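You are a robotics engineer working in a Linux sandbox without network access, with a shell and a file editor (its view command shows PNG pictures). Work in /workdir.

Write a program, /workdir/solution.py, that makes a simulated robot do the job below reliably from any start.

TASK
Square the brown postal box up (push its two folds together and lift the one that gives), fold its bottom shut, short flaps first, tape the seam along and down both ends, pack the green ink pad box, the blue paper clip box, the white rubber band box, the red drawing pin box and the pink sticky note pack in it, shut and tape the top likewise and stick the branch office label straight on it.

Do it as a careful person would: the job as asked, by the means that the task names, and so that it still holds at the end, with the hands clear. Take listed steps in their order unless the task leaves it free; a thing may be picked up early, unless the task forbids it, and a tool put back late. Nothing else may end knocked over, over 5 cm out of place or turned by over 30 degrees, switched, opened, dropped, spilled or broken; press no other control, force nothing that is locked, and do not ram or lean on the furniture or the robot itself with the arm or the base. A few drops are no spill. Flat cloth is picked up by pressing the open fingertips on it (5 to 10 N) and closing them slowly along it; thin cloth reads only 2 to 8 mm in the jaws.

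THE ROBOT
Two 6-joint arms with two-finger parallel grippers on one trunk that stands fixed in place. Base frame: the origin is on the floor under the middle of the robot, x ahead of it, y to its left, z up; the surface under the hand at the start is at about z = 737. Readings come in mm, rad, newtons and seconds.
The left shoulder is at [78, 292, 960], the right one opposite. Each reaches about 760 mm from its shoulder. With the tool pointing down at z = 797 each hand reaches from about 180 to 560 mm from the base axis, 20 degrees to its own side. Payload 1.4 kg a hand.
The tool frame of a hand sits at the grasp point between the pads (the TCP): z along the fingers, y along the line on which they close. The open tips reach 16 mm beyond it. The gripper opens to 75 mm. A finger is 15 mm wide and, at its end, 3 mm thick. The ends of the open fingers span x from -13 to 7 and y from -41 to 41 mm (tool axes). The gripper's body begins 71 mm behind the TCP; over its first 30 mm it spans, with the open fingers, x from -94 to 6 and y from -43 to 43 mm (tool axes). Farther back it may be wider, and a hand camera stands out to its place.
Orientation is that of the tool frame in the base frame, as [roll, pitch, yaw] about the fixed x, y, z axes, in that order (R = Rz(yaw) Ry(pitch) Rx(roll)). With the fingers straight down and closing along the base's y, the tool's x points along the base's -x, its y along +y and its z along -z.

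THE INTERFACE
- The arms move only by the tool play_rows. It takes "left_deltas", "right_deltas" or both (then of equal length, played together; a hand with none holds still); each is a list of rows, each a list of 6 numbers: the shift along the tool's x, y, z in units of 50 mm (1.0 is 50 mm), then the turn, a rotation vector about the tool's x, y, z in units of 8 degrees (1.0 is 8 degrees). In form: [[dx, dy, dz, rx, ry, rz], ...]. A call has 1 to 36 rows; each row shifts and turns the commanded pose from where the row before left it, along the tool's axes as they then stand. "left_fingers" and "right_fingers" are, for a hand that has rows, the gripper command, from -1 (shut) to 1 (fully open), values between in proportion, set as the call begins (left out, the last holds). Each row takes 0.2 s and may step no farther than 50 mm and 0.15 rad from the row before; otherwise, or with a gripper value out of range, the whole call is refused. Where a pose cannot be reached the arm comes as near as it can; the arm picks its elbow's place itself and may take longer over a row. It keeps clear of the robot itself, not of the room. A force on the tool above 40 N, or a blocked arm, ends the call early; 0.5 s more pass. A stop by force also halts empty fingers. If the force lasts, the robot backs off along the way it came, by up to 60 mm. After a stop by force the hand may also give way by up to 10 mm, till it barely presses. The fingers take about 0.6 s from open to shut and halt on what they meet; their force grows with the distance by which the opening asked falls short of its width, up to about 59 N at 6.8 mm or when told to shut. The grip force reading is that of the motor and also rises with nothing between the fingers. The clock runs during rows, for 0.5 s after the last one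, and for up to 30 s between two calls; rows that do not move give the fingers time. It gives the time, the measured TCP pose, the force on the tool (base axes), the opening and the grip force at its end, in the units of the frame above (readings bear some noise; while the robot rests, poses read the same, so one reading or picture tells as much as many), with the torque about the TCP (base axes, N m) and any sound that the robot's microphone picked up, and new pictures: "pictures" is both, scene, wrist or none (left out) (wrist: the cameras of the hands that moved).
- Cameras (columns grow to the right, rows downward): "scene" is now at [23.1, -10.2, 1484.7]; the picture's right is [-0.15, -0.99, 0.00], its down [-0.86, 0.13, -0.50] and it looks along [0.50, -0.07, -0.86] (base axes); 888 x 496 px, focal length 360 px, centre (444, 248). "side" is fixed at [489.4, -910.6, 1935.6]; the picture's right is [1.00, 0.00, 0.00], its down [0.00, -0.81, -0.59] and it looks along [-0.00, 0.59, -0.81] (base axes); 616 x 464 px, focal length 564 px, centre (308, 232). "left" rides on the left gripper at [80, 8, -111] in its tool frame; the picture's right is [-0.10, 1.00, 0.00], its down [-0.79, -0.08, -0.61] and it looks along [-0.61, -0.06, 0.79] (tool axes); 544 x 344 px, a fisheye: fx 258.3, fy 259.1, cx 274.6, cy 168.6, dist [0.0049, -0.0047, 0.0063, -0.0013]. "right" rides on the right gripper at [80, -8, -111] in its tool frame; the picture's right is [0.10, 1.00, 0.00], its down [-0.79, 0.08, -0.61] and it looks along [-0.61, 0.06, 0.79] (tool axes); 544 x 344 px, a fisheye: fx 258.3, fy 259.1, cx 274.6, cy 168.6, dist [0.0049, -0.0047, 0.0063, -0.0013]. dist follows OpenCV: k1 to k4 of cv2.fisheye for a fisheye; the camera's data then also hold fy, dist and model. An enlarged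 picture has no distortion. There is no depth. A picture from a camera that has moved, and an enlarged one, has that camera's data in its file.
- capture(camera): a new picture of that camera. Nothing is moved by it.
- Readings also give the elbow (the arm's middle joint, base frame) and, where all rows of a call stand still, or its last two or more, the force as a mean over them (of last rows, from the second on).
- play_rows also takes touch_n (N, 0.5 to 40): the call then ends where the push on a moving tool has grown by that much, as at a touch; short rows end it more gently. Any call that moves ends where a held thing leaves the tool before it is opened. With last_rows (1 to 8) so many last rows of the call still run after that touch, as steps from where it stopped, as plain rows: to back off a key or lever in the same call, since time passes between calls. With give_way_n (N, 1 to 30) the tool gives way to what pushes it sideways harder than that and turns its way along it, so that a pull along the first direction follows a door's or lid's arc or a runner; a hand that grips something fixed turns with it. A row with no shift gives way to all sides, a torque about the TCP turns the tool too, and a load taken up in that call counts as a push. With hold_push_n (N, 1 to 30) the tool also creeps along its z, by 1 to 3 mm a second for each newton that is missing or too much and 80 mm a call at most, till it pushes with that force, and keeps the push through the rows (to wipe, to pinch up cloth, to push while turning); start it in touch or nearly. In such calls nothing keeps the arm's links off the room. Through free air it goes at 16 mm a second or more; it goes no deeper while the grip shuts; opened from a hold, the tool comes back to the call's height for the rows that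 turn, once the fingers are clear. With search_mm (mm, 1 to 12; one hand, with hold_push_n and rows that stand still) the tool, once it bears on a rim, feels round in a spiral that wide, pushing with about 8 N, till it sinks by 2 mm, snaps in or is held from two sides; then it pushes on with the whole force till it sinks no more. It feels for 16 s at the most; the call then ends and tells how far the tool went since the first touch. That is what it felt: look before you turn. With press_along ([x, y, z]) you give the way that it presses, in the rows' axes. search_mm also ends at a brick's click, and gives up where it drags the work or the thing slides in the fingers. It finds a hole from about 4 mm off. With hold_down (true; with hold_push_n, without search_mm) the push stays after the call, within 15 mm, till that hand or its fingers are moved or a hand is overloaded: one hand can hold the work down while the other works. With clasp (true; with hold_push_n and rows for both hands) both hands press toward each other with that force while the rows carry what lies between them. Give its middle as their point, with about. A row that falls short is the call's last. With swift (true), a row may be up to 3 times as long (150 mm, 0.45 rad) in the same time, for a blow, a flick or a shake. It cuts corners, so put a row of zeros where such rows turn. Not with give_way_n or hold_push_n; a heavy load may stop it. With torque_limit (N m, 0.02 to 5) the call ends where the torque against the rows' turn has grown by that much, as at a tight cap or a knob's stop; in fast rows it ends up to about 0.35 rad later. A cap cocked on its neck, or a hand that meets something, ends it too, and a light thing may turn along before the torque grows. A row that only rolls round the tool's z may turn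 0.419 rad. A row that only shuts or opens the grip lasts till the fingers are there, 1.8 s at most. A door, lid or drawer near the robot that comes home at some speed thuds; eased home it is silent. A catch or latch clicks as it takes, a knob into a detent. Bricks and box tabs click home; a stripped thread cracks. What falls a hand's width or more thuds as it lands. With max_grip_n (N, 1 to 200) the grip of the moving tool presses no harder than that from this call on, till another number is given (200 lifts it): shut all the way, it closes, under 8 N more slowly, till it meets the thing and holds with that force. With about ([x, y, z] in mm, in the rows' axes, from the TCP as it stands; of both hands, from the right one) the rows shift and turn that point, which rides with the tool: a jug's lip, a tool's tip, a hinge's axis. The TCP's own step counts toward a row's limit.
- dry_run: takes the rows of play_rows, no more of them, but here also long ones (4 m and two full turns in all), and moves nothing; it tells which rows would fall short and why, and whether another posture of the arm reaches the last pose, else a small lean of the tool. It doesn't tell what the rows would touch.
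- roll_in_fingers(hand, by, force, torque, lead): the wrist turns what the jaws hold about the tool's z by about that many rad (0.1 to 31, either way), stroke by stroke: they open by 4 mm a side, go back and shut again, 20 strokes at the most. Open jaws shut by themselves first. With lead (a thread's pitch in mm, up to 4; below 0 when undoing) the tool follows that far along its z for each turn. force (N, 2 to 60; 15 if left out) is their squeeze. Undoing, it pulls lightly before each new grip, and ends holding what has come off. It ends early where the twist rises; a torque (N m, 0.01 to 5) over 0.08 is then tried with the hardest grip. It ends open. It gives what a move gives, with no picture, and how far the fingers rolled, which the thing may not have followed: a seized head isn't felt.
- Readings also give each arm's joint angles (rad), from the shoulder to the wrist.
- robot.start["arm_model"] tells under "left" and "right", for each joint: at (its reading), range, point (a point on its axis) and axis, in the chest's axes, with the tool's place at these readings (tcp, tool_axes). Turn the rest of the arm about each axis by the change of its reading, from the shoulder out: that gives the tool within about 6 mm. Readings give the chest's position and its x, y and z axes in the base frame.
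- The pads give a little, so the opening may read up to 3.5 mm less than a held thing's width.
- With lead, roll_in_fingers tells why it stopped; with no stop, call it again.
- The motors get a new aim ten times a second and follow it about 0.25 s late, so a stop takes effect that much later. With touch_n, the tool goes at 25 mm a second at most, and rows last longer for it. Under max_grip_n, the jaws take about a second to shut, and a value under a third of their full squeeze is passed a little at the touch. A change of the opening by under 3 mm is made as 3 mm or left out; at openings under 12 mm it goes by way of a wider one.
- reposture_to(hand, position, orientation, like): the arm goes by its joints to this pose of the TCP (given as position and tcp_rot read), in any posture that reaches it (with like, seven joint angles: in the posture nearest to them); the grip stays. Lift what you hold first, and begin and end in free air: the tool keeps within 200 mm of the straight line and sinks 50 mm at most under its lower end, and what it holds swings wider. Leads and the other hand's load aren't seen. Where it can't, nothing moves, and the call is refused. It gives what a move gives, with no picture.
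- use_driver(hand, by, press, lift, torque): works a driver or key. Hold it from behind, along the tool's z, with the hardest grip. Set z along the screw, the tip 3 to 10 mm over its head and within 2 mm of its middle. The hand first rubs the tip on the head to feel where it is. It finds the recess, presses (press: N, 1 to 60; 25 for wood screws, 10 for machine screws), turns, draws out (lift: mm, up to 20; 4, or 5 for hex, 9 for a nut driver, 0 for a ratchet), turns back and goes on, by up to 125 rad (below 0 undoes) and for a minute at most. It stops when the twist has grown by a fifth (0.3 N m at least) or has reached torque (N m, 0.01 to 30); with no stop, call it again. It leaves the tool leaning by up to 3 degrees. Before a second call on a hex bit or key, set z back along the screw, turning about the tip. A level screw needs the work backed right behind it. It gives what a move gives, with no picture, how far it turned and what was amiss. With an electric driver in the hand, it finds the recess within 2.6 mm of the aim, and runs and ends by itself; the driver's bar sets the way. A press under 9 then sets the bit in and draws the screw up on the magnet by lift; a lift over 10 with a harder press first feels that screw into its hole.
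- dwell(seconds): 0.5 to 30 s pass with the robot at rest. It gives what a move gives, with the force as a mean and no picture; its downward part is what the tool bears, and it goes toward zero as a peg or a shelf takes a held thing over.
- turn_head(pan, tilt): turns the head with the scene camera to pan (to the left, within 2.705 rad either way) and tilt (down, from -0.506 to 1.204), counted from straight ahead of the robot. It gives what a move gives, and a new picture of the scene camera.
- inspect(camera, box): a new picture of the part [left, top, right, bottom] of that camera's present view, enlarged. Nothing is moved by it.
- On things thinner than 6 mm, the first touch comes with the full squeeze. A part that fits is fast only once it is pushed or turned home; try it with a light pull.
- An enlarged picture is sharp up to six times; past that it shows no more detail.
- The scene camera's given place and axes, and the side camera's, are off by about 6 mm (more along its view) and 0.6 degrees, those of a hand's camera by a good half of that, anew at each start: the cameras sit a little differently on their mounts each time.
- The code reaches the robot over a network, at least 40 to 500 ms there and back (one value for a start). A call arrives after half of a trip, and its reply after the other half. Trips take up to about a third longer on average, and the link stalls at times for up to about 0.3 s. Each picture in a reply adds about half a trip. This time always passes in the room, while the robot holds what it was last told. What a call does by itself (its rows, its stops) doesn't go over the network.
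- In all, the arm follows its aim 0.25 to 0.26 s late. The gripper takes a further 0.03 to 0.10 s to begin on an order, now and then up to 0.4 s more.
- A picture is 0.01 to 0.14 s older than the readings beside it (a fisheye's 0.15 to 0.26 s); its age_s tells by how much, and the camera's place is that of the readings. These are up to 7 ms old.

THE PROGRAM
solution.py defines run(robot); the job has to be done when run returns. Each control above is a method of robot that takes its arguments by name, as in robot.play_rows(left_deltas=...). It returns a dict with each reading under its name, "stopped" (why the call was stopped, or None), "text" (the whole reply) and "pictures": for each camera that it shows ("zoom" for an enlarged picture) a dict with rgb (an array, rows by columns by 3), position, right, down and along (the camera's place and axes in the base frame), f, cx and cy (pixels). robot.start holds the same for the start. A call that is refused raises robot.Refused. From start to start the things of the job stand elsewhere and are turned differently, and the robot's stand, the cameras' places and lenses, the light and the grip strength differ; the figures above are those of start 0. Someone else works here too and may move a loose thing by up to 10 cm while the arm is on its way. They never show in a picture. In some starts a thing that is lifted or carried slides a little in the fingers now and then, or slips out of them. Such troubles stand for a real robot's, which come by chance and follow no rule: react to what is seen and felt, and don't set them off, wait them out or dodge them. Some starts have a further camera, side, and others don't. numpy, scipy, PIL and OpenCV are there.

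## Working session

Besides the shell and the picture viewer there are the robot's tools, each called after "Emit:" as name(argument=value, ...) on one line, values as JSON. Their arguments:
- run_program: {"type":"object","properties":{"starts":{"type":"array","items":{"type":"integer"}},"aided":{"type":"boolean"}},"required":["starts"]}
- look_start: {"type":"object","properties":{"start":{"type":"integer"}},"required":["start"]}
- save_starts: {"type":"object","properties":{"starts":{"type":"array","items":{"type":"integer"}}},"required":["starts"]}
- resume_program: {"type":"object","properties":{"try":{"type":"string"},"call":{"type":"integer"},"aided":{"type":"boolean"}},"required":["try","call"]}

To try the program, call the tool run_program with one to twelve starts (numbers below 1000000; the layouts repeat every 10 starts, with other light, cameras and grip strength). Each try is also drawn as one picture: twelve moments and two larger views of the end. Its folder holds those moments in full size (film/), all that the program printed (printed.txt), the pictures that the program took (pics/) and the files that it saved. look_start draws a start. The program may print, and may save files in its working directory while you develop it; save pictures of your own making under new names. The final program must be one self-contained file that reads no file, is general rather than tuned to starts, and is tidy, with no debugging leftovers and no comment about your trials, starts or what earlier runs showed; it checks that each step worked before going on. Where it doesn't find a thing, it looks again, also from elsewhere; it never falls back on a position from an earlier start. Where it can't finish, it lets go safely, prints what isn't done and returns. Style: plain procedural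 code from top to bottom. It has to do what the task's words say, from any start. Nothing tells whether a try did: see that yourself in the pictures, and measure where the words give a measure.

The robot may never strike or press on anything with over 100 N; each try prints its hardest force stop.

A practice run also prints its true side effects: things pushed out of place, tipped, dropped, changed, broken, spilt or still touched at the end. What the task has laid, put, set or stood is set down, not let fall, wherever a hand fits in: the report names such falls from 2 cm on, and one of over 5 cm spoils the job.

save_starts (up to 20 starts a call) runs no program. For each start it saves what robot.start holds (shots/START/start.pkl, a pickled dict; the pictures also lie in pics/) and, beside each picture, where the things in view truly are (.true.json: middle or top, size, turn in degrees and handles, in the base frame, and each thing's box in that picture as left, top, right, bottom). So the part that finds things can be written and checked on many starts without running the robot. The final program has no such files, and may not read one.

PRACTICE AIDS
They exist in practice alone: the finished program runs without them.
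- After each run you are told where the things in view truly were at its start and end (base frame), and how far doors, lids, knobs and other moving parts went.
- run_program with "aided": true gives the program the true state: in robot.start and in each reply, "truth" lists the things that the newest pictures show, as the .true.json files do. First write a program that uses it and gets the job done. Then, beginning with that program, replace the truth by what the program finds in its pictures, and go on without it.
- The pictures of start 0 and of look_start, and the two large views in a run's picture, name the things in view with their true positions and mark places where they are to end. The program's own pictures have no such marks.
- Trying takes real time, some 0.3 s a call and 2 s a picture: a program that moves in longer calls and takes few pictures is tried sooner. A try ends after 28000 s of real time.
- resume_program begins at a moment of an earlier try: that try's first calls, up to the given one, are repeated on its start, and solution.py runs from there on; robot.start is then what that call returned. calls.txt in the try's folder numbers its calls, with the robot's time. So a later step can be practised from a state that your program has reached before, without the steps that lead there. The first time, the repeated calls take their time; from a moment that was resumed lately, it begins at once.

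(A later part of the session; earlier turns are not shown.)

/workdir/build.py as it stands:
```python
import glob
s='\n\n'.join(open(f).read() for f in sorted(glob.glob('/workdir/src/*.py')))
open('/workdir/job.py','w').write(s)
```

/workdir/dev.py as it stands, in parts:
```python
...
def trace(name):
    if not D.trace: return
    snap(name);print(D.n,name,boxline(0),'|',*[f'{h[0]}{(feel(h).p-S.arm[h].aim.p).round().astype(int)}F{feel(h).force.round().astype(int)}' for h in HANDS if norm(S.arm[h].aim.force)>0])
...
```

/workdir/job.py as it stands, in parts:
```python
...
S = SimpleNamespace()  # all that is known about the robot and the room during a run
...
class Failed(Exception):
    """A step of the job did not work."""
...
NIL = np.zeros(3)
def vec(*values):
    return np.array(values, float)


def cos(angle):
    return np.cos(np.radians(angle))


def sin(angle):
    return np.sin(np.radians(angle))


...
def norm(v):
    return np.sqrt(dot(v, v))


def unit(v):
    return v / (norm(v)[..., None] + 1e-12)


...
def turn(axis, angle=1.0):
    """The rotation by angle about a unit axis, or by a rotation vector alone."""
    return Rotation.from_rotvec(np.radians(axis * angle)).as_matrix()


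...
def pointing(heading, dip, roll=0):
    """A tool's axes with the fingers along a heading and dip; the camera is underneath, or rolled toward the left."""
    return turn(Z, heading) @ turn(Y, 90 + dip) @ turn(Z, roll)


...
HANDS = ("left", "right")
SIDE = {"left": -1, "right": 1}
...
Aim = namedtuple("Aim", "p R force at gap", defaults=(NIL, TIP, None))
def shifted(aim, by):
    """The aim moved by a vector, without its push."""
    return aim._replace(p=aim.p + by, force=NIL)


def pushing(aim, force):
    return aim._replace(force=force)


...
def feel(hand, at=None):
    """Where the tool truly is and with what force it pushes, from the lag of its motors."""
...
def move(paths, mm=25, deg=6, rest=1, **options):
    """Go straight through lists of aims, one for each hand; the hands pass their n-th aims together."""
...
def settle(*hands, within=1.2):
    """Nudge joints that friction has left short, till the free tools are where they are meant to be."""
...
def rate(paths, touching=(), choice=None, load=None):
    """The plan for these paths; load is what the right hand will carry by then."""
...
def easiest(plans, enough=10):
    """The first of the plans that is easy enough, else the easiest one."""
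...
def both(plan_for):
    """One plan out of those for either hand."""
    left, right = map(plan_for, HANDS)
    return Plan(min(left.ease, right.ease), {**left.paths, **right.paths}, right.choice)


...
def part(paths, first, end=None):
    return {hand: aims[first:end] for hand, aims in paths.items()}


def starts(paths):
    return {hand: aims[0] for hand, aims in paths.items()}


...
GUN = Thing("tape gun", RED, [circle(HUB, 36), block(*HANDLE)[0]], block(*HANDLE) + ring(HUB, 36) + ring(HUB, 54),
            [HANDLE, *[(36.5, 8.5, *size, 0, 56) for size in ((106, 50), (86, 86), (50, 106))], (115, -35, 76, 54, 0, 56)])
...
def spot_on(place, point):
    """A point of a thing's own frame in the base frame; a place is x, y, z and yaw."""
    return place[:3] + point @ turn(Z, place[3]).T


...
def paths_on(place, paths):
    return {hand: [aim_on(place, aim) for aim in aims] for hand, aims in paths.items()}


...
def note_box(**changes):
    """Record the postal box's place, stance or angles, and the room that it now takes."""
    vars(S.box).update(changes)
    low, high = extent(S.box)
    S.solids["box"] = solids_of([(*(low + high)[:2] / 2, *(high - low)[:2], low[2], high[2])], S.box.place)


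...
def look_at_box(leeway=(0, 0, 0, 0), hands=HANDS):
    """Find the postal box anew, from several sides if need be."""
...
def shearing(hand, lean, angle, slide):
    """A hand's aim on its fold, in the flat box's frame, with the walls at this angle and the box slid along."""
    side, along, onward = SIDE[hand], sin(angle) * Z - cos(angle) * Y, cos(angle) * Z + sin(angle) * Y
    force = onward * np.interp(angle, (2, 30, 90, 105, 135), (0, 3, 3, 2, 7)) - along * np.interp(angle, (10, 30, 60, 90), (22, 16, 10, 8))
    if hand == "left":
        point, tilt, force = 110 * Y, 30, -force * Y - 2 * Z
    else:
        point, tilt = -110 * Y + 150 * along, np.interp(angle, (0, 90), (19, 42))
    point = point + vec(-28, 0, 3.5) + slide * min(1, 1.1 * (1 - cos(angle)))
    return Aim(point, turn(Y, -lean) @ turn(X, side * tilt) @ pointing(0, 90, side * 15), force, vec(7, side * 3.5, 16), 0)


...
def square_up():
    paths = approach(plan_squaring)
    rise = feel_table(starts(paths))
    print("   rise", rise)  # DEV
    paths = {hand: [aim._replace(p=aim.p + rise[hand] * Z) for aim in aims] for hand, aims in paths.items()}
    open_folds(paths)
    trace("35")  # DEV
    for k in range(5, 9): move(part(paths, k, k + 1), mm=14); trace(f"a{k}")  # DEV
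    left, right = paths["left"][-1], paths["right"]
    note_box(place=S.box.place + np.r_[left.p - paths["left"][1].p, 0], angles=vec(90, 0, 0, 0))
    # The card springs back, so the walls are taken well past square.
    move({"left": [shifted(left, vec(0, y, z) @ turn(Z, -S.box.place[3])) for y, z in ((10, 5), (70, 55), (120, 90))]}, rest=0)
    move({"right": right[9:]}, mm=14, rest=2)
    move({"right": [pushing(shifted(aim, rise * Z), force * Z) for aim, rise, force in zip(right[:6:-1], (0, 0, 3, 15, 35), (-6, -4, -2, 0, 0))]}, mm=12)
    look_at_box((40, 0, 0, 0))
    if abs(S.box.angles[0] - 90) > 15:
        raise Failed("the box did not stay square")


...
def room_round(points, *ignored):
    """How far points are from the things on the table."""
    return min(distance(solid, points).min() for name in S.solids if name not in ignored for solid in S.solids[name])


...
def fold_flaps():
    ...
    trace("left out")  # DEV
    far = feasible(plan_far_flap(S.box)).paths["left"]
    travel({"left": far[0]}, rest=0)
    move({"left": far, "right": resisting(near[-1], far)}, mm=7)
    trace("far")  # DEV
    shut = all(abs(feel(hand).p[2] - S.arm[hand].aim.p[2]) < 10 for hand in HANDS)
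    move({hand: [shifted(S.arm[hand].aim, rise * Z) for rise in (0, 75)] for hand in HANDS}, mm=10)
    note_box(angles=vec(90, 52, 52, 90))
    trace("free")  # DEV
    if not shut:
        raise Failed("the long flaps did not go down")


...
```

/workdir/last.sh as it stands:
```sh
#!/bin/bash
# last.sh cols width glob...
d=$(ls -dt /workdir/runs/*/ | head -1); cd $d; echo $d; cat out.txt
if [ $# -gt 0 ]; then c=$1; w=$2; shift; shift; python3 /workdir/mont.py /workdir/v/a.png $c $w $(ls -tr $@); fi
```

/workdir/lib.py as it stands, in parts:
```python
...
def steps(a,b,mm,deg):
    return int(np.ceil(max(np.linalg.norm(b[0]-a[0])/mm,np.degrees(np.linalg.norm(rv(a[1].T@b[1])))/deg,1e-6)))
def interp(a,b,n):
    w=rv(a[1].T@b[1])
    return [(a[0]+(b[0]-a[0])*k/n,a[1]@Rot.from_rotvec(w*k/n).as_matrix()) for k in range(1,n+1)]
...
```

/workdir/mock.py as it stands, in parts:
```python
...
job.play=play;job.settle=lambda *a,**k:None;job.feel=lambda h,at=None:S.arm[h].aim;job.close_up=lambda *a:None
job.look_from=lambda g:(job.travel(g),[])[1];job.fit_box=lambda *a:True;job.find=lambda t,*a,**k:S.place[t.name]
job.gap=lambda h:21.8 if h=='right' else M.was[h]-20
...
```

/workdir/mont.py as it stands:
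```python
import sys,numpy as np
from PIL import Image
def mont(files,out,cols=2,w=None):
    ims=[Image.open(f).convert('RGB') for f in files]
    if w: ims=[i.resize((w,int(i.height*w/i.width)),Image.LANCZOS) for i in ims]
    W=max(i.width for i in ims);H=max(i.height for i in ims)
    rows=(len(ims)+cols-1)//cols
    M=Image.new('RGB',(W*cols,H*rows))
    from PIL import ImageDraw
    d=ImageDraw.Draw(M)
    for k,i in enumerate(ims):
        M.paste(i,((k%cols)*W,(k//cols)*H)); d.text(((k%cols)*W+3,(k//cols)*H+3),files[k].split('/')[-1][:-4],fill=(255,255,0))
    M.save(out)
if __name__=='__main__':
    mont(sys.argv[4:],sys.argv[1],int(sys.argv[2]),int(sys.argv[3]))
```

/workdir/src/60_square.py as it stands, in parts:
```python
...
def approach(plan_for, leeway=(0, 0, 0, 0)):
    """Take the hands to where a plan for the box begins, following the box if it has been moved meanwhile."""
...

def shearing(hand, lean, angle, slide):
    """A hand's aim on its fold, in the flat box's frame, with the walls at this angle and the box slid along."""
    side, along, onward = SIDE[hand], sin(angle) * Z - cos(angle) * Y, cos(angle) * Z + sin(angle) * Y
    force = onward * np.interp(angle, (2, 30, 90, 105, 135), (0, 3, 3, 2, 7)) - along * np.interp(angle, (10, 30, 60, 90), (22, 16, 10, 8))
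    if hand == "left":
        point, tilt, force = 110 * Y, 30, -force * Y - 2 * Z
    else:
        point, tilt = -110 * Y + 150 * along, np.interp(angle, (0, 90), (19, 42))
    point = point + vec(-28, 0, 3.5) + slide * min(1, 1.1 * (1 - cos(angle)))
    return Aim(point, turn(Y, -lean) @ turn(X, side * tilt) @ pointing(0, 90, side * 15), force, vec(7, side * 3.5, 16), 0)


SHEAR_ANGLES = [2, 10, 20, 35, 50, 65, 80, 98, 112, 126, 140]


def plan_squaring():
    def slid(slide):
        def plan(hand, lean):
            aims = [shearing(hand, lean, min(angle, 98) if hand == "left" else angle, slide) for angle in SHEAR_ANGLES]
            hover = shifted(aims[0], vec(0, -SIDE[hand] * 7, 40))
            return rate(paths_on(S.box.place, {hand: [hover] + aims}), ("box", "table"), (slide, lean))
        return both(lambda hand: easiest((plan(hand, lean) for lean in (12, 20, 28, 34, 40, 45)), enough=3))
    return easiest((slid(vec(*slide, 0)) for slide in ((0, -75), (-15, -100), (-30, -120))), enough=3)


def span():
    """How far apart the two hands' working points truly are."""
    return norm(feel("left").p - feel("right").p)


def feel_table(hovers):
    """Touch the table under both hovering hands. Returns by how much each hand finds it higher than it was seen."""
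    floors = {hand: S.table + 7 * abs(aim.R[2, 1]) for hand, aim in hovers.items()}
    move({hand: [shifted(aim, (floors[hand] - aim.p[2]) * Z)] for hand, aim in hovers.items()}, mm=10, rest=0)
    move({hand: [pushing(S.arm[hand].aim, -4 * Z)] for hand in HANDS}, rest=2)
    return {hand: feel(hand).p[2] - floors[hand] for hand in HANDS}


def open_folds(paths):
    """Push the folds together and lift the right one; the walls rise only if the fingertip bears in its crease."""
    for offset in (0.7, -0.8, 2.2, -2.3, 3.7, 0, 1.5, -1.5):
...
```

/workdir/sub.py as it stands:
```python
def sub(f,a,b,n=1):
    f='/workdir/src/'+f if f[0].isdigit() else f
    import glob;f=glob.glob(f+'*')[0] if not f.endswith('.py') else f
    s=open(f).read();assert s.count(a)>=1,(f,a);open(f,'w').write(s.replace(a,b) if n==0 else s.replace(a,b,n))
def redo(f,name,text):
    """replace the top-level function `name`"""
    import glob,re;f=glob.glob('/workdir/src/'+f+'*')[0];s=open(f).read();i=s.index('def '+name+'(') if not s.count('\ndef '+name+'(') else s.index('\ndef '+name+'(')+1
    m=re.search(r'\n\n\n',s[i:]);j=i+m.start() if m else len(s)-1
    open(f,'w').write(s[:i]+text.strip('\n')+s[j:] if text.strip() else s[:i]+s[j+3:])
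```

```bash
cd /workdir && ./last.sh 3 460 '0*.png'
```

```text
/workdir/runs/040_start6/
resumed /workdir/runs/039_start6/state_01_14_t45.2.pkl
== 1 squaring the box up call 14 t 45.2
   box [449  28   3   2   0   0   0] moved [ 1 -1 -1] q 0.23 16    true [3.7 0.5 3.3] yaw+0.5 w=2
   ease 4
   rise {'left': np.float64(0.018438739589555553), 'right': np.float64(0.39563659543807717)}
   offset 0.7 span 367.1 [-3.3  3.9  0.4] [-3.2  1.1 -0.3]
   flat 369.5 lifted 355.2 [-18.4   0.2 -15. ] [-1.1 12.   0.1]
27 35 [ 3.5 -9.1  3.4] yaw-3.7 w=28 | l[4 5 0]F[  0 -16  -5] r[-18   0 -15]F[-1 12  0]
29 a5 [  6.2 -22.1   3.1] yaw-3.5 w=41 | l[5 7 0]F[  0 -13  -5] r[-13  -7 -16]F[ 0 10 -3]
31 a6 [  6.7 -24.6   3.4] yaw-3.7 w=51 | l[ 6 23  1]F[  2 -17 -13] r[-12  -5 -17]F[-1  6 -3]
33 a7 [  7.7 -26.8   3.4] yaw-3.5 w=56 | l[ 5 42  0]F[  3 -19 -17] r[-10 -12 -21]F[ 0  6 -4]
35 a8 [  7.9 -27.7   3.9] yaw-3.3 w=77 | l[ 5 48  0]F[  3 -18 -19] r[-7 -4  1]F[  3   5 -10]
38 79.2   File "/workdir/job.py", line 1144, in square_up
    look_at_box((40, 0, 0, 0))
    ~~~~~~~~~~~^^^^^^^^^^^^^^^
  File "/workdir/exp.py", line 3, in <lambda>
    job.look_at_box=lambda *a:1/0
                              ~^~
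ZeroDivisionError: division by zero
```

View /workdir/v/a.png

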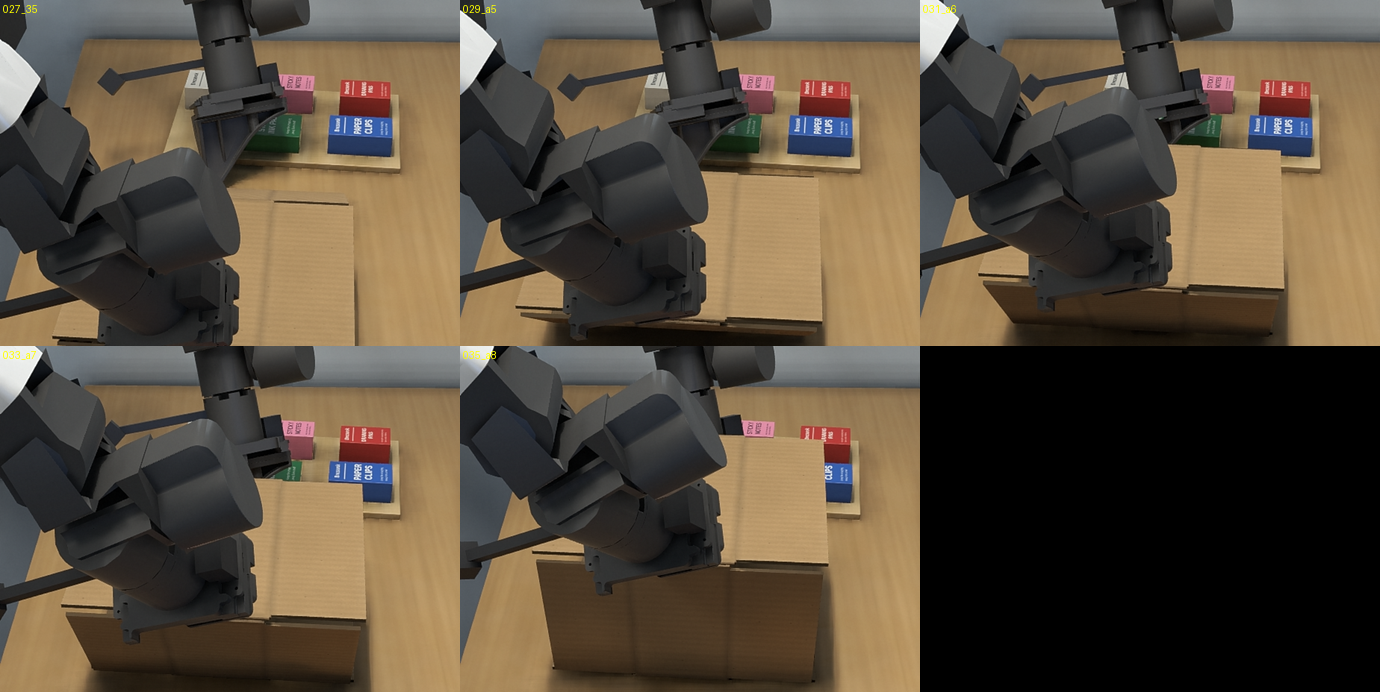

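```bash
cd /workdir && python3 - <<'E'
from sub import *
sub('60',"(2, 30, 90, 105, 135), (0, 3, 3, 2, 7)","(2, 20, 60, 98, 112, 135), (0, 5.5, 4.5, 4, 4, 8)")
sub('60',"point, tilt, force = 110 * Y, 30, -force * Y - 2 * Z","lift = np.clip((angle - 65) / 15, 0, 1)  # the fingertip would stick if it slid on the table\n        point, tilt, force = vec(0, 110, 9 * lift), 30, -force * Y - 2 * (1 - lift) * Z")
sub('60',"slide * min(1, 1.1 * (1 - cos(angle)))","slide * (angle > 90)")
sub('60','''    move({"right": right[9:]}, mm=14, rest=2)
''','''    trace("alone")  # DEV
    for k in range(9, 12): move({"right": right[k:k + 1]}, mm=14); trace(f"a{k}")  # DEV
''')
sub('60',"    look_at_box((40",'    trace("free")  # DEV\n    look_at_box((40')
E
python3 build.py; cat > exp.py <<'E'
from dev import *
def setup(steps):
    return steps[:5]
E
```

```text
(no output)
```

Emit:
resume_program(try="039_start6", call=14, aided=true)

```text
start 6: the program ran to its end; ended at 119 s after 57 calls; force stops 0; side effects: none; picture: runs/041_start6/film.png
truly, at the start (base frame, mm): brown postal box middle [453.0, 29.0, 744.0], turned -87.0 degrees; green ink pad box middle [482.0, 236.0, 761.0], turned 87.0 degrees; brown postal box inside top [413.0, 27.0, 820.0], turned -87.0 degrees; blue paper clip box middle [592.0, 231.0, 763.0], turned 87.0 degrees; white rubber band box middle [418.0, 329.0, 765.0], turned 87.0 degrees; red drawing pin box middle [600.0, 320.0, 764.0], turned 87.0 degrees; pink sticky note pack middle [512.0, 324.0, 766.0], turned 87.0 degrees; branch office label middle [492.0, -503.0, 817.0], turned -90.0 degrees; brown postal box back bottom flap middle [377.0, -125.0, 753.0], turned to 0.0 degrees (shut 90.0, open 0.0); brown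 postal box right bottom flap middle [383.0, -160.0, 746.0], turned to -0.0 degrees (shut 90.0, open 0.0); goods board middle [506.0, 280.0, 746.0], turned 87.0 degrees; brown postal box front bottom flap middle [369.0, 25.0, 744.0], turned to 0.0 degrees (shut 90.0, open 0.0); brown postal box left bottom flap middle [371.0, 60.0, 750.0], turned to 0.0 degrees (shut 90.0, open 0.0); brown postal box back wall middle [461.0, -120.0, 753.0], turned to 178.0 degrees (shut 90.0, open 0.0); brown postal box right wall middle [463.0, -156.0, 746.0], turned to 2.0 degrees (shut 90.0, open 0.0); brown postal box left wall middle [451.0, 64.0, 750.0], turned to 2.0 degrees (shut 90.0, open 0.0)
truly, at the end (base frame, mm): brown postal box middle [479.0, 22.0, 744.0], turned -89.0 degrees; green ink pad box middle [482.0, 236.0, 761.0], turned 87.0 degrees; brown postal box inside top [440.0, 22.0, 820.0], turned -89.0 degrees; blue paper clip box middle [592.0, 231.0, 763.0], turned 87.0 degrees; white rubber band box middle [418.0, 329.0, 765.0], turned 87.0 degrees; red drawing pin box middle [600.0, 320.0, 764.0], turned 87.0 degrees; pink sticky note pack middle [512.0, 324.0, 766.0], turned 87.0 degrees; branch office label middle [492.0, -503.0, 817.0], turned -90.0 degrees; brown postal box left bottom flap middle [399.0, 63.0, 776.0], turned to 0.6 degrees (shut 90.0, open 0.0); brown postal box right bottom flap middle [402.0, -158.0, 774.0], turned to 0.6 degrees (shut 90.0, open 0.0); brown postal box right wall middle [482.0, -158.0, 773.0], turned to 23.2 degrees (shut 90.0, open 0.0); brown postal box left wall middle [479.0, 64.0, 777.0], turned to 23.2 degrees (shut 90.0, open 0.0); red tape gun middle [447.0, -336.0, 771.0], turned 2.0 degrees; brown postal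 box front bottom flap middle [395.0, 21.0, 744.0], turned to -0.0 degrees (shut 90.0, open 0.0); brown postal box back bottom flap middle [397.0, -117.0, 806.0], turned to 0.7 degrees (shut 90.0, open 0.0); brown postal box back wall middle [481.0, -116.0, 807.0], turned to 156.8 degrees (shut 90.0, open 0.0)
truly, parts that move: brown postal box back bottom flap turns from 90 (shut) to 0 (open) degrees: 0 at the start, 0 to 0.9 on the way, 0.7 at the end; brown postal box right bottom flap turns from 90 (shut) to 0 (open) degrees: -0 at the start, -0 to 3.8 on the way, 0.6 at the end; brown postal box front bottom flap turns from 90 (shut) to 0 (open) degrees: 0 at the start, 0 to 1.1 on the way, -0 at the end; brown postal box left bottom flap turns from 90 (shut) to 0 (open) degrees: 0 at the start, 0 to 0.6 on the way, 0.6 at the end; brown postal box back wall turns from 90 (shut) to 0 (open) degrees: 178 at the start, 124.2 to 178 on the way, 156.8 at the end; brown postal box right wall turns from 90 (shut) to 0 (open) degrees: 2 at the start, 2 to 71.7 on the way, 23.2 at the end; brown postal box left wall turns from 90 (shut) to 0 (open) degrees: 2 at the start, 2 to 71.7 on the way, 23.2 at the end; brown postal box right top flap turns from 90 (shut) to 0 (open) degrees: -0 at the start, -0 to -0 on the way, -0 at the end
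```

```bash
cd /workdir && ./last.sh
```

```text
/workdir/runs/041_start6/
resumed /workdir/runs/039_start6/state_01_14_t45.2.pkl
== 1 squaring the box up call 14 t 45.2
   box [449  29   3   2   0   0   0] moved [ 0 -1  0] q 0.23 16    true [4.  0.3 3.3] yaw+0.4 w=2
   ease 4
   rise {'left': np.float64(0.0039708805182954166), 'right': np.float64(0.01331128264621384)}
   offset 0.7 span 367.3 [-6.5  4.4 -0.5] [-5.6  1.7 -0.2]
   flat 369.4 lifted 342.8 [ 7.8 18.4 20.1] [-2.4 11.8 -5.9]
   offset -0.8 span 365.1 [-2.3  2.5  0.1] [-9.7 -2.7  0.4]
   flat 368.2 lifted 240.4 [-42.2  56.6  10. ] [-0.4  1.9 -2.6]
   offset 2.2 span 343.9 [-5.1 16.1  2.2] [ -5.  -10.    1.6]
   offset -2.3 span 342.7 [-3.4 17.2  3.4] [ -4.6 -10.1   0.6]
   offset 3.7 span 343.7 [-4.3 17.   3.2] [-4.3 -9.5  1.5]
   offset 0 span 343.5 [-4.6 17.   3.9] [-5.5 -9.5  1.5]
   offset 1.5 span 343.2 [-4.5 16.1  3.7] [ -4.  -10.8   1.4]
   offset -1.5 span 343.3 [-4.7 16.5  2.6] [ -5.5 -10.2   1.9]
71 118.5   File "/workdir/job.py", line 1136, in square_up
    open_folds(paths)
    ~~~~~~~~~~^^^^^^^
  File "/workdir/job.py", line 1128, in open_folds
    raise Failed("neither fold of the flat box gave")
job.Failed: neither fold of the flat box gave
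```

```bash
cd /workdir && python3 - <<'E'
from sub import *
s=open('src/60_square.py').read();i=s.index('def shearing(')
s=s[:i]+'''def shearing(hand, lean, angle, slide):
    """A hand's aim on its fold, in the lying box's frame, with the walls at this angle; once they stand, the box slides."""
    side, along, onward = SIDE[hand], sin(angle) * Z - cos(angle) * Y, cos(angle) * Z + sin(angle) * Y
    force = onward * np.interp(angle, (S.box.angles[0], S.box.angles[0] + 18, 112, 135), (0, 4.2, 4.2, 8))
    force -= along * np.interp(angle, (10, 35, 50, 80), (22, 14, 11, 8))
    if hand == "left":
        lift = np.clip((angle - 65) / 15, 0, 1)  # the fingertip would stick if it slid on the table
        point, tilt, force = vec(0, 110, 9 * lift), 30, -force * Y - 2 * (1 - lift) * Z
    else:
        point, tilt = -110 * Y + 150 * along, np.interp(angle, (20, 90), (19, 42))
    tool = turn(Y, -lean) @ turn(X, side * tilt) @ pointing(0, 90, side * 15)
    return Aim(point + vec(-20, 0, 3.5) + slide * (angle > 90), tool, force, vec(7, side * 3.5, 16), 0)


def plan_squaring():
    rest = S.box.angles[0]
    angles = [rest, rest + 8, rest + 18, *np.linspace(max(35, rest + 20), 80, 4), 98, 112, 126, 140]

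    def slid(slide):
        def plan(hand, lean):
            aims = [shearing(hand, lean, min(angle, 98) if hand == "left" else angle, slide) for angle in angles]
            hover = shifted(aims[0], vec(0, -SIDE[hand] * 8, 40))
            return rate(paths_on(S.box.place, {hand: [hover] + aims}), ("box", "table", GUN.name))
        return both(lambda hand: easiest((plan(hand, lean) for lean in (15, 22, 28, 34, 40, 45)), enough=4))
    return easiest((slid(vec(*slide, 0)) for slide in ((0, -75), (0, -100), (-20, -120))), enough=4)


def span():
    """How far apart the two hands' working points truly are."""
    return norm(feel("left").p - feel("right").p)


def feel_table(hovers):
    """Touch the table under hovering hands. Returns by how much each hand finds it higher than it was seen."""
    floors = {hand: shifted(aim, (S.table + 7 * abs(aim.R[2, 1]) - aim.p[2]) * Z) for hand, aim in hovers.items()}
    move({hand: [aim, pushing(aim, -4 * Z)] for hand, aim in floors.items()}, mm=9, rest=2)
    return {hand: feel(hand).p[2] - aim.p[2] for hand, aim in floors.items()}


def folds_give(paths, offset):
    """Push the folds together and lift the right one. The walls rise only if the fingertip bears right in its crease."""
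    contact = {"left": paths["left"][1], "right": paths["right"][1]._replace(p=paths["right"][1].p + offset * Z)}
    beside = {hand: shifted(aim, -6 * unit(aim.force * (X + Y))) for hand, aim in contact.items()}
    move({"left": [pushing(beside["left"], -1.5 * Z)], "right": [beside["right"]]}, mm=8)
    settle("right", within=0.6)
    move({hand: [pushing(aim, 6 * unit(aim.force))] for hand, aim in contact.items()}, mm=3)
    print("   offset", offset, "span %.1f" % span(), feel("right").p - contact["right"].p, feel("left").p - contact["left"].p)  # DEV
    if abs(span() - norm(contact["left"].p - contact["right"].p)) < 9:
        move({hand: [contact[hand]] + aims[2:5] for hand, aims in paths.items()}, mm=8)
        height = min(feel("right").p[2] - contact["left"].p[2], 150)
        diagonal = np.hypot(220 + np.sqrt(150**2 - height**2), height)
        print("   height %.1f diagonal %.1f span %.1f" % (height, diagonal, span()), feel("right").p - S.arm["right"].aim.p, feel("right").force)  # DEV
        if height > 60 and abs(span() - diagonal) < height**2 / 1000:
            return True
        move({hand: aims[3:1:-1] for hand, aims in paths.items()}, mm=12)
    move({hand: [shifted(contact[hand], NIL), aims[0]] for hand, aims in paths.items()}, mm=12)
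    return False


def fold_past_square(paths):
    """The card springs back, so the walls are taken well past square before they are let go."""
    left, right = paths["left"][-1], paths["right"]
    trace("35")  # DEV
    move(part(paths, 5, 8), mm=14); trace("80")  # DEV
    move(part(paths, 8, 9), mm=14); trace("98")  # DEV
    note_box(place=S.box.place + np.r_[(left.p - paths["left"][1].p)[:2], 0, 0], angles=vec(90, 0, 0, 0))
    move({"left": [shifted(left, turn(Z, S.box.place[3]) @ vec(0, y, z)) for y, z in ((10, 5), (70, 55), (130, 95))]}, rest=0)
    trace("alone")  # DEV
    move({"right": right[9:]}, mm=14, rest=2)
    trace("over")  # DEV
    easing = zip(right[:6:-1], (3, 0, 3, 15, 40), (6, 4, 2, 0, 0))
    move({"right": [pushing(shifted(aim, rise * Z), -press * Z) for aim, rise, press in easing]}, mm=12)


def square_up():
    for offset in (0.7, -0.8, 2.2, -2.3, 3.7, 0, 1.5, -1.5):
        paths = approach(plan_squaring, (min(S.box.angles[0] - 2, 5), 0, 0, 0))
        rise = feel_table(starts(paths) if S.box.angles[0] < 6 else {"left": paths["left"][0]})
        print("   rise", np.array(list(rise.values())))  # DEV
        paths = {hand: [aim._replace(p=aim.p + rise.get(hand, rise["left"]) * Z) for aim in aims] for hand, aims in paths.items()}
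        S.table += np.mean(list(rise.values()))
        if folds_give(paths, offset):
            fold_past_square(paths)
        note_box(angles=vec(60, 0, 0, 0))
        look_at_box((58, 0, 0, 0))
        if S.box.angles[0] > 65:
            return
    raise Failed("the flat box did not open")
'''
open('src/60_square.py','w').write(s)
E
python3 build.py
```

```text
(no output)
```

Emit:
resume_program(try="039_start6", call=14, aided=true)

```text
start 6: the program ran to its end; ended at 152 s after 54 calls; force stops 0; side effects: none; picture: runs/042_start6/film.png
truly, at the start (base frame, mm): brown postal box middle [453.0, 29.0, 744.0], turned -87.0 degrees; green ink pad box middle [482.0, 236.0, 761.0], turned 87.0 degrees; brown postal box inside top [413.0, 27.0, 820.0], turned -87.0 degrees; blue paper clip box middle [592.0, 231.0, 763.0], turned 87.0 degrees; white rubber band box middle [418.0, 329.0, 765.0], turned 87.0 degrees; red drawing pin box middle [600.0, 320.0, 764.0], turned 87.0 degrees; pink sticky note pack middle [512.0, 324.0, 766.0], turned 87.0 degrees; branch office label middle [492.0, -503.0, 817.0], turned -90.0 degrees; brown postal box back bottom flap middle [377.0, -125.0, 753.0], turned to 0.0 degrees (shut 90.0, open 0.0); brown postal box right bottom flap middle [383.0, -160.0, 746.0], turned to -0.0 degrees (shut 90.0, open 0.0); goods board middle [506.0, 280.0, 746.0], turned 87.0 degrees; brown postal box front bottom flap middle [369.0, 25.0, 744.0], turned to 0.0 degrees (shut 90.0, open 0.0); brown postal box left bottom flap middle [371.0, 60.0, 750.0], turned to 0.0 degrees (shut 90.0, open 0.0); brown postal box back wall middle [461.0, -120.0, 753.0], turned to 178.0 degrees (shut 90.0, open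 0.0); brown postal box right wall middle [463.0, -156.0, 746.0], turned to 2.0 degrees (shut 90.0, open 0.0); brown postal box left wall middle [451.0, 64.0, 750.0], turned to 2.0 degrees (shut 90.0, open 0.0)
truly, at the end (base frame, mm): brown postal box middle [464.0, -41.0, 744.0], turned -83.0 degrees; green ink pad box middle [482.0, 236.0, 761.0], turned 87.0 degrees; brown postal box inside top [425.0, -46.0, 820.0], turned -83.0 degrees; blue paper clip box middle [592.0, 231.0, 763.0], turned 87.0 degrees; white rubber band box middle [418.0, 329.0, 765.0], turned 87.0 degrees; red drawing pin box middle [600.0, 320.0, 764.0], turned 87.0 degrees; pink sticky note pack middle [512.0, 324.0, 766.0], turned 87.0 degrees; branch office label middle [492.0, -503.0, 817.0], turned -90.0 degrees; brown postal box left bottom flap middle [381.0, -16.0, 750.0], turned to 0.0 degrees (shut 90.0, open 0.0); brown postal box front bottom flap middle [381.0, -51.0, 744.0], turned to 0.0 degrees (shut 90.0, open 0.0); brown postal box left wall middle [460.0, -6.0, 750.0], turned to 2.0 degrees (shut 90.0, open 0.0); brown postal box back bottom flap middle [399.0, -200.0, 753.0], turned to 0.0 degrees (shut 90.0, open 0.0); brown postal box right bottom flap middle [407.0, -234.0, 746.0], turned to 0.0 degrees (shut 90.0, open 0.0); brown postal box left top flap middle [540.0, 3.0, 750.0], turned to 0.0 degrees (shut 90.0, open 0.0); brown postal box back wall middle [482.0, -190.0, 753.0], turned to 178.0 degrees (shut 90.0, open 0.0); brown postal box front top flap middle [548.0, -31.0, 744.0], turned to -0.0 degrees (shut 90.0, open 0.0)
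truly, parts that move: brown postal box back bottom flap turns from 90 (shut) to 0 (open) degrees: 0 at the start, 0 to 0 on the way, 0 at the end; brown postal box right bottom flap turns from 90 (shut) to 0 (open) degrees: -0 at the start, -0 to -0 on the way, 0 at the end; brown postal box front bottom flap turns from 90 (shut) to 0 (open) degrees: 0 at the start, 0 to 0 on the way, 0 at the end; brown postal box left bottom flap turns from 90 (shut) to 0 (open) degrees: 0 at the start, 0 to 0 on the way, 0 at the end; brown postal box back wall turns from 90 (shut) to 0 (open) degrees: 178 at the start, 178 to 178 on the way, 178 at the end; brown postal box right wall turns from 90 (shut) to 0 (open) degrees: 2 at the start, 2 to 2 on the way, 2 at the end; brown postal box left wall turns from 90 (shut) to 0 (open) degrees: 2 at the start, 2 to 2 on the way, 2 at the end; brown postal box right top flap turns from 90 (shut) to 0 (open) degrees: -0 at the start, -0 to -0 on the way, 0 at the end
```

```bash
cd /workdir && ./last.sh
```

```text
/workdir/runs/042_start6/
resumed /workdir/runs/039_start6/state_01_14_t45.2.pkl
== 1 squaring the box up call 14 t 45.2
   box [449  30   3   2   0   0   0] moved [0 0 0] q 0.23 16    true [ 4.1 -0.8  3.3] yaw+0.2 w=2
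   rise [-0.   3.4]
   offset 0.7 span 324.7 [-8.2 25.1  6.4] [ -7.3 -20.3   5.9]
   box [449  11   5   2   0   0   0] moved [  0 -18   2] q 0.26 26    true [ 3.5 -0.3  1.6] yaw+0.4 w=2
   box [449  12   5   2   0   0   0] moved [0 1 0] q 0.22 28    true [ 3.5 -1.1  1.6] yaw+0.4 w=2
   rise [-1.6 11.9]
   offset -0.8 span 323.4 [-10.8  26.3   3.4] [ -4.6 -20.1   7.1]
   box [449  -7   6   2   0   0   0] moved [  0 -19   1] q 0.23 38    true [ 5.3  0.6 -3.6] yaw+0.1 w=2
   box [447  -7   6   2   0   0   0] moved [-2  0  0] q 0.21 40    true [ 7.1  0.2 -3.6] yaw-0.0 w=2
   rise [-6.6 17.8]
   offset 2.2 span 314.3 [-9.5 33.4  4.9] [  1.5 -22.7   8.2]
   box [450 -26   7   2   0   0   0] moved [  3 -19   1] q 0.15 50    true [ 7.8 -1.9 -9.2] yaw+0.3 w=2
   box [448 -35   7   2   0   0   0] moved [-2 -9  0] q 0.10 52    true [ 7.7 -1.9 -9.1] yaw+0.4 w=2
   box [451 -29   6   2   0   0   0] moved [ 1 -3  0] q 0.18 54    true [ 7.1  1.1 -9.1] yaw+0.6 w=2
   rise [-12.3  36.8]
   offset -2.3 span 326.4 [-9.3 31.7  5.7] [ -0.7 -14.9   8.2]
   box [365 -29   5   2   0   0   0] moved [-86   0  -1] q 0.05 64    true [ 12.  -13.2  -9.2] yaw+0.4 w=2
   box [365 -45   5   2   0   0   0] moved [-86 -16  -1] q 0.07 66    true [ 11.8 -13.2  -9.1] yaw+0.4 w=2
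   box [447 -35   6   2   0   0   0] moved [-4 -5 -1] q 0.06 68    true [ 11.9 -13.2  -9.1] yaw+0.4 w=2
68 152.3   File "/workdir/job.py", line 1155, in square_up
    look_at_box((58, 0, 0, 0))
    ~~~~~~~~~~~^^^^^^^^^^^^^^^
  File "/workdir/job.py", line 994, in look_at_box
    raise Failed("the postal box was not found as it should stand")
job.Failed: the postal box was not found as it should stand
```

```bash
cd /workdir && python3 - <<'E'
from sub import *
redo('60','shearing','''
def fold_tool(hand, lean, tilt):
    """Fingers leaning away from the robot and tilted toward the box, so that one corner of their tips leads."""
    return turn(Y, -lean) @ turn(X, SIDE[hand] * tilt) @ pointing(0, 90, SIDE[hand] * 15)


def shearing(hand, lean, angle, shift):
    """A hand's aim on its fold, in the lying box's frame, with the walls at this angle and the box shifted."""
    along, onward = sin(angle) * Z - cos(angle) * Y, cos(angle) * Z + sin(angle) * Y
    force = onward * np.interp(angle, (S.box.angles[0], S.box.angles[0] + 18, 112, 135), (0, 4.2, 4.2, 8))
    force -= along * np.interp(angle, (10, 35, 50, 80), (22, 14, 11, 8))
    if hand == "left":
        lift = np.clip((angle - 65) / 15, 0, 1)  # the fingertip would stick if it slid on the table
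        point, tilt, force = vec(0, 110, 9 * lift), 30, -force * Y - 2 * (1 - lift) * Z
    else:
        point, tilt = -110 * Y + 150 * along, np.interp(angle, (10, 90), (17, 42))
    return Aim(point + vec(-20, 0, 3.5) + shift, fold_tool(hand, lean, tilt), force, vec(7, SIDE[hand] * 3.5, 16), 0)
''')
redo('60','plan_squaring','''
def plan_squaring():
    """The box is first nudged away from the tape gun; once its walls stand, it slides into the middle of its space."""
    rest = S.box.angles[0]
    angles = [rest, rest + 8, rest + 18, *np.linspace(max(35, rest + 20), 80, 4), 98, 112, 126, 140]
    nudge = np.clip(50 - room_round(spot_on(S.box.place, vec(20, -260, 20)), "box"), 0, 15) * Y

    def plan(hand, lean, slide):
        aims = [shearing(hand, lean, angle, slide if angle > 90 else nudge) for angle in angles if hand == "right" or angle < 100]
        hover = shifted(aims[0], vec(0, 5, 40)) if hand == "left" else shifted(aims[0], vec(0, -9, 40) - nudge)._replace(R=fold_tool(hand, lean, 6))
        return rate(paths_on(S.box.place, {hand: [hover] + aims}), ("box", "table"))

    def slid(slide):
        return both(lambda hand: easiest((plan(hand, lean, slide) for lean in (15, 22, 28, 34, 40, 45)), enough=4))
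    return easiest(map(slid, (vec(0, -75, 0), vec(0, -100, 0), vec(-20, -120, 0))), enough=4)
''')
redo('60','feel_table','''
def feel_table(hovers):
    """Touch the table under hovering hands. Returns by how much each hand finds it higher than it was seen."""
    floors = {hand: shifted(aim, (S.table + 7 * abs(aim.R[2, 1]) - aim.p[2]) * Z) for hand, aim in hovers.items()}
    move({hand: [shifted(aim, 16 * Z)] for hand, aim in floors.items()}, mm=12)
    settle(*floors)
    move({hand: [aim, pushing(aim, -4 * Z)] for hand, aim in floors.items()}, mm=6, rest=2)
    rise = {hand: feel(hand).p[2] - aim.p[2] for hand, aim in floors.items()}
    print("   rise", np.array(list(rise.values())))  # DEV
    if abs(rise["left"]) > 7:
        move({hand: [aim] for hand, aim in hovers.items()})
        raise Failed("the table is not where it was seen")
    return {hand: np.clip(rise.get(hand, rise["left"]), rise["left"] - 2.5, rise["left"] + 1.5) for hand in HANDS}
''')
sub('60','''    beside = {hand: shifted(aim, -6 * unit(aim.force * (X + Y))) for hand, aim in contact.items()}
    move({"left": [pushing(beside["left"], -1.5 * Z)], "right": [beside["right"]]}, mm=8)
    settle("right", within=0.6)
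    move({hand: [pushing(aim, 6 * unit(aim.force))] for hand, aim in contact.items()}, mm=3)
''','''    beside = shifted(paths["right"][0], (contact["right"].p - paths["right"][0].p) * Z)
    move({"left": [shifted(contact["left"], 2 * Z), pushing(contact["left"], -3 * Z)], "right": [beside]}, mm=8)
    settle("right", within=0.6)
    move({"right": [shifted(contact["right"], NIL), pushing(contact["right"], 6 * unit(contact["right"].force))]}, mm=4)
''')
sub('60','''        print("   rise", np.array(list(rise.values())))  # DEV
        paths = {hand: [aim._replace(p=aim.p + rise.get(hand, rise["left"]) * Z)''','''        paths = {hand: [aim._replace(p=aim.p + rise[hand] * Z)''')
sub('60','S.table += np.mean(list(rise.values()))','S.table += (rise["left"] + rise["right"]) / 2')
sub('mock.py',"job.fit_box=lambda *a:True;","job.fit_box=lambda v,l,*a:(l[0]>50 and note_box(angles=vec(90,0,0,0)),True)[1];")
E
python3 build.py; python3 mock.py 1 | head -3
```

```text
L 1 [568. 119. 744.  25.]
  1 square_up [-32  68   0] 0s  FAILED the arms have no room or reach @approach ease -6
  sim 0s calls 0 cpu 0s
```

Emit:
resume_program(try="039_start6", call=14, aided=true)

```text
start 6: the program ran to its end; ended at 144 s after 42 calls; force stops 0; side effects: none; picture: runs/043_start6/film.png
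truly, at the start (base frame, mm): brown postal box middle [453.0, 29.0, 744.0], turned -87.0 degrees; green ink pad box middle [482.0, 236.0, 761.0], turned 87.0 degrees; brown postal box inside top [413.0, 27.0, 820.0], turned -87.0 degrees; blue paper clip box middle [592.0, 231.0, 763.0], turned 87.0 degrees; white rubber band box middle [418.0, 329.0, 765.0], turned 87.0 degrees; red drawing pin box middle [600.0, 320.0, 764.0], turned 87.0 degrees; pink sticky note pack middle [512.0, 324.0, 766.0], turned 87.0 degrees; branch office label middle [492.0, -503.0, 817.0], turned -90.0 degrees; brown postal box back bottom flap middle [377.0, -125.0, 753.0], turned to 0.0 degrees (shut 90.0, open 0.0); brown postal box right bottom flap middle [383.0, -160.0, 746.0], turned to -0.0 degrees (shut 90.0, open 0.0); goods board middle [506.0, 280.0, 746.0], turned 87.0 degrees; brown postal box front bottom flap middle [369.0, 25.0, 744.0], turned to 0.0 degrees (shut 90.0, open 0.0); brown postal box left bottom flap middle [371.0, 60.0, 750.0], turned to 0.0 degrees (shut 90.0, open 0.0); brown postal box back wall middle [461.0, -120.0, 753.0], turned to 178.0 degrees (shut 90.0, open 0.0); brown postal box right wall middle [463.0, -156.0, 746.0], turned to 2.0 degrees (shut 90.0, open 0.0); brown postal box left wall middle [451.0, 64.0, 750.0], turned to 2.0 degrees (shut 90.0, open 0.0)
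truly, at the end (base frame, mm): brown postal box middle [446.0, -62.0, 744.0], turned -89.0 degrees; green ink pad box middle [482.0, 236.0, 761.0], turned 87.0 degrees; brown postal box inside top [406.0, -63.0, 820.0], turned -89.0 degrees; blue paper clip box middle [592.0, 231.0, 763.0], turned 87.0 degrees; white rubber band box middle [418.0, 329.0, 765.0], turned 87.0 degrees; red drawing pin box middle [600.0, 320.0, 764.0], turned 87.0 degrees; pink sticky note pack middle [512.0, 324.0, 766.0], turned 87.0 degrees; branch office label middle [492.0, -503.0, 817.0], turned -90.0 degrees; brown postal box back bottom flap middle [364.0, -159.0, 864.0], turned to 0.1 degrees (shut 90.0, open 0.0); brown postal box back wall middle [447.0, -157.0, 864.0], turned to 129.2 degrees (shut 90.0, open 0.0); brown postal box left bottom flap middle [365.0, 0.0, 805.0], turned to 0.0 degrees (shut 90.0, open 0.0); brown postal box left wall middle [445.0, 2.0, 805.0], turned to 50.8 degrees (shut 90.0, open 0.0); brown postal box right bottom flap middle [369.0, -223.0, 802.0], turned to -0.0 degrees (shut 90.0, open 0.0); brown postal box left top flap middle [525.0, 3.0, 805.0], turned to 0.0 degrees (shut 90.0, open 0.0); brown postal box front bottom flap middle [362.0, -64.0, 744.0], turned to 0.1 degrees (shut 90.0, open 0.0); brown postal box back top flap middle [531.0, -156.0, 862.0], turned to 1.6 degrees (shut 90.0, open 0.0)
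truly, parts that move: brown postal box back bottom flap turns from 90 (shut) to 0 (open) degrees: 0 at the start, 0 to 0.1 on the way, 0.1 at the end; brown postal box right bottom flap turns from 90 (shut) to 0 (open) degrees: -0 at the start, -0 to -0 on the way, -0 at the end; brown postal box front bottom flap turns from 90 (shut) to 0 (open) degrees: 0 at the start, 0 to 0.2 on the way, 0.1 at the end; brown postal box left bottom flap turns from 90 (shut) to 0 (open) degrees: 0 at the start, 0 to 0 on the way, 0 at the end; brown postal box back wall turns from 90 (shut) to 0 (open) degrees: 178 at the start, 45 to 178 on the way, 129.2 at the end; brown postal box right wall turns from 90 (shut) to 0 (open) degrees: 2 at the start, 2 to 135 on the way, 50.8 at the end; brown postal box left wall turns from 90 (shut) to 0 (open) degrees: 2 at the start, 2 to 135 on the way, 50.8 at the end; brown postal box right top flap turns from 90 (shut) to 0 (open) degrees: -0 at the start, -0 to -0 on the way, 0 at the end
```

```bash
cd /workdir && ./last.sh
```

```text
/workdir/runs/043_start6/
resumed /workdir/runs/039_start6/state_01_14_t45.2.pkl
== 1 squaring the box up call 14 t 45.2
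   box [450  29   3   2   0   0   0] moved [ 1 -1  0] q 0.23 16    true [3.3 0.2 3.3] yaw+0.4 w=2
   rise [0.2 0.6]
   offset 0.7 span 365.1 [-3.8 10.4  2.3] [-1.6  5.7  0.8]
   height 85.7 diagonal 353.7 span 351.8 [-4.7  4.1 -0.7] [-0.4 13.  -3.2]
29 35 [8.6 9.9 3.2] yaw-0.9 w=34 | l[ 0  2 -1]F[  1 -15  -3] r[-5  4 -1]F[ 0 13 -3]
31 80 [6.7 0.8 6.3] yaw+0.0 TILT2 w=86 | l[-3 -3 -5]F[-1 -3  3] r[-4 10  5]F[ 0  2 -5]
33 98 [  8.6 -70.5   7.5] yaw+2.3 TILT2 w=98 | l[-7  6 -3]F[ 1 -5 -2] r[2 6 5]F[-1  1 -8]
35 alone [ 8.4 14.1  3.1] yaw+2.2 w=96 | r[0 7 5]F[ 0  1 -9]
37 over [14.4  8.8  3.2] yaw+2.0 w=135 | r[ -7 -15   9]F[  3   8 -18]
   box [467 -40   4  83   0   0   0] moved [13 12  2] q 0.26 40    true [1.4 0.9 2.7] yaw+0.4 w=82
== 2 standing it bottom up call 40 t 86.1
   ease 1
   ease 1
   box [464 -42   5  83   0   0   0] moved [-2 -1  0] q 0.21 43    true [3.9 2.2 2.6] yaw+0.3 w=82
   ease 0
   span 227.3 [(array([ 0.4, -1.8, -1.5]), array([  0.5, -10. ,   0.5])), (array([-2.1,  0.7, -2.5]), array([-0.8, 10.9,  0.6]))]
   span 167.5 [(array([-12.9, -28.1,   8.5]), array([-1.9, -0.1,  0.8])), (array([ 2.5, 36.7, 41.7]), array([-1.3, -0.8, -2.4]))]
== 3 folding its bottom call 47 t 112.2
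   box [498 -49   2  90   4  -3  -7] moved [45 -4  8] q 0.01 50    true [ -4.7 -17.6 -39.7] yaw+6.6 w=50
   box [ 355 -136    1   88    1    5    0] moved [-97 -91   7] q 0.00 52    true [ -4.8 -17.6 -39.7] yaw+6.6 w=50
   box [ 352 -124    1   87    1    8    8] moved [-100  -79    6] q 0.01 54    true [ -4.9 -17.5 -39.6] yaw+6.7 w=50
   box [ 433 -186    1   79    1    0   -7] moved [ -19 -141    6] q 0.01 56    true [ -4.9 -17.5 -39.6] yaw+6.7 w=50
56 143.6   File "/workdir/job.py", line 1333, in fold_flaps
    paths = approach(lambda: plan_short_flaps(S.box), (8, 8, 8, 8))
  File "/workdir/job.py", line 1063, in approach
    look_at_box(leeway)
    ~~~~~~~~~~~^^^^^^^^
  File "/workdir/job.py", line 994, in look_at_box
    raise Failed("the postal box was not found as it should stand")
job.Failed: the postal box was not found as it should stand
```

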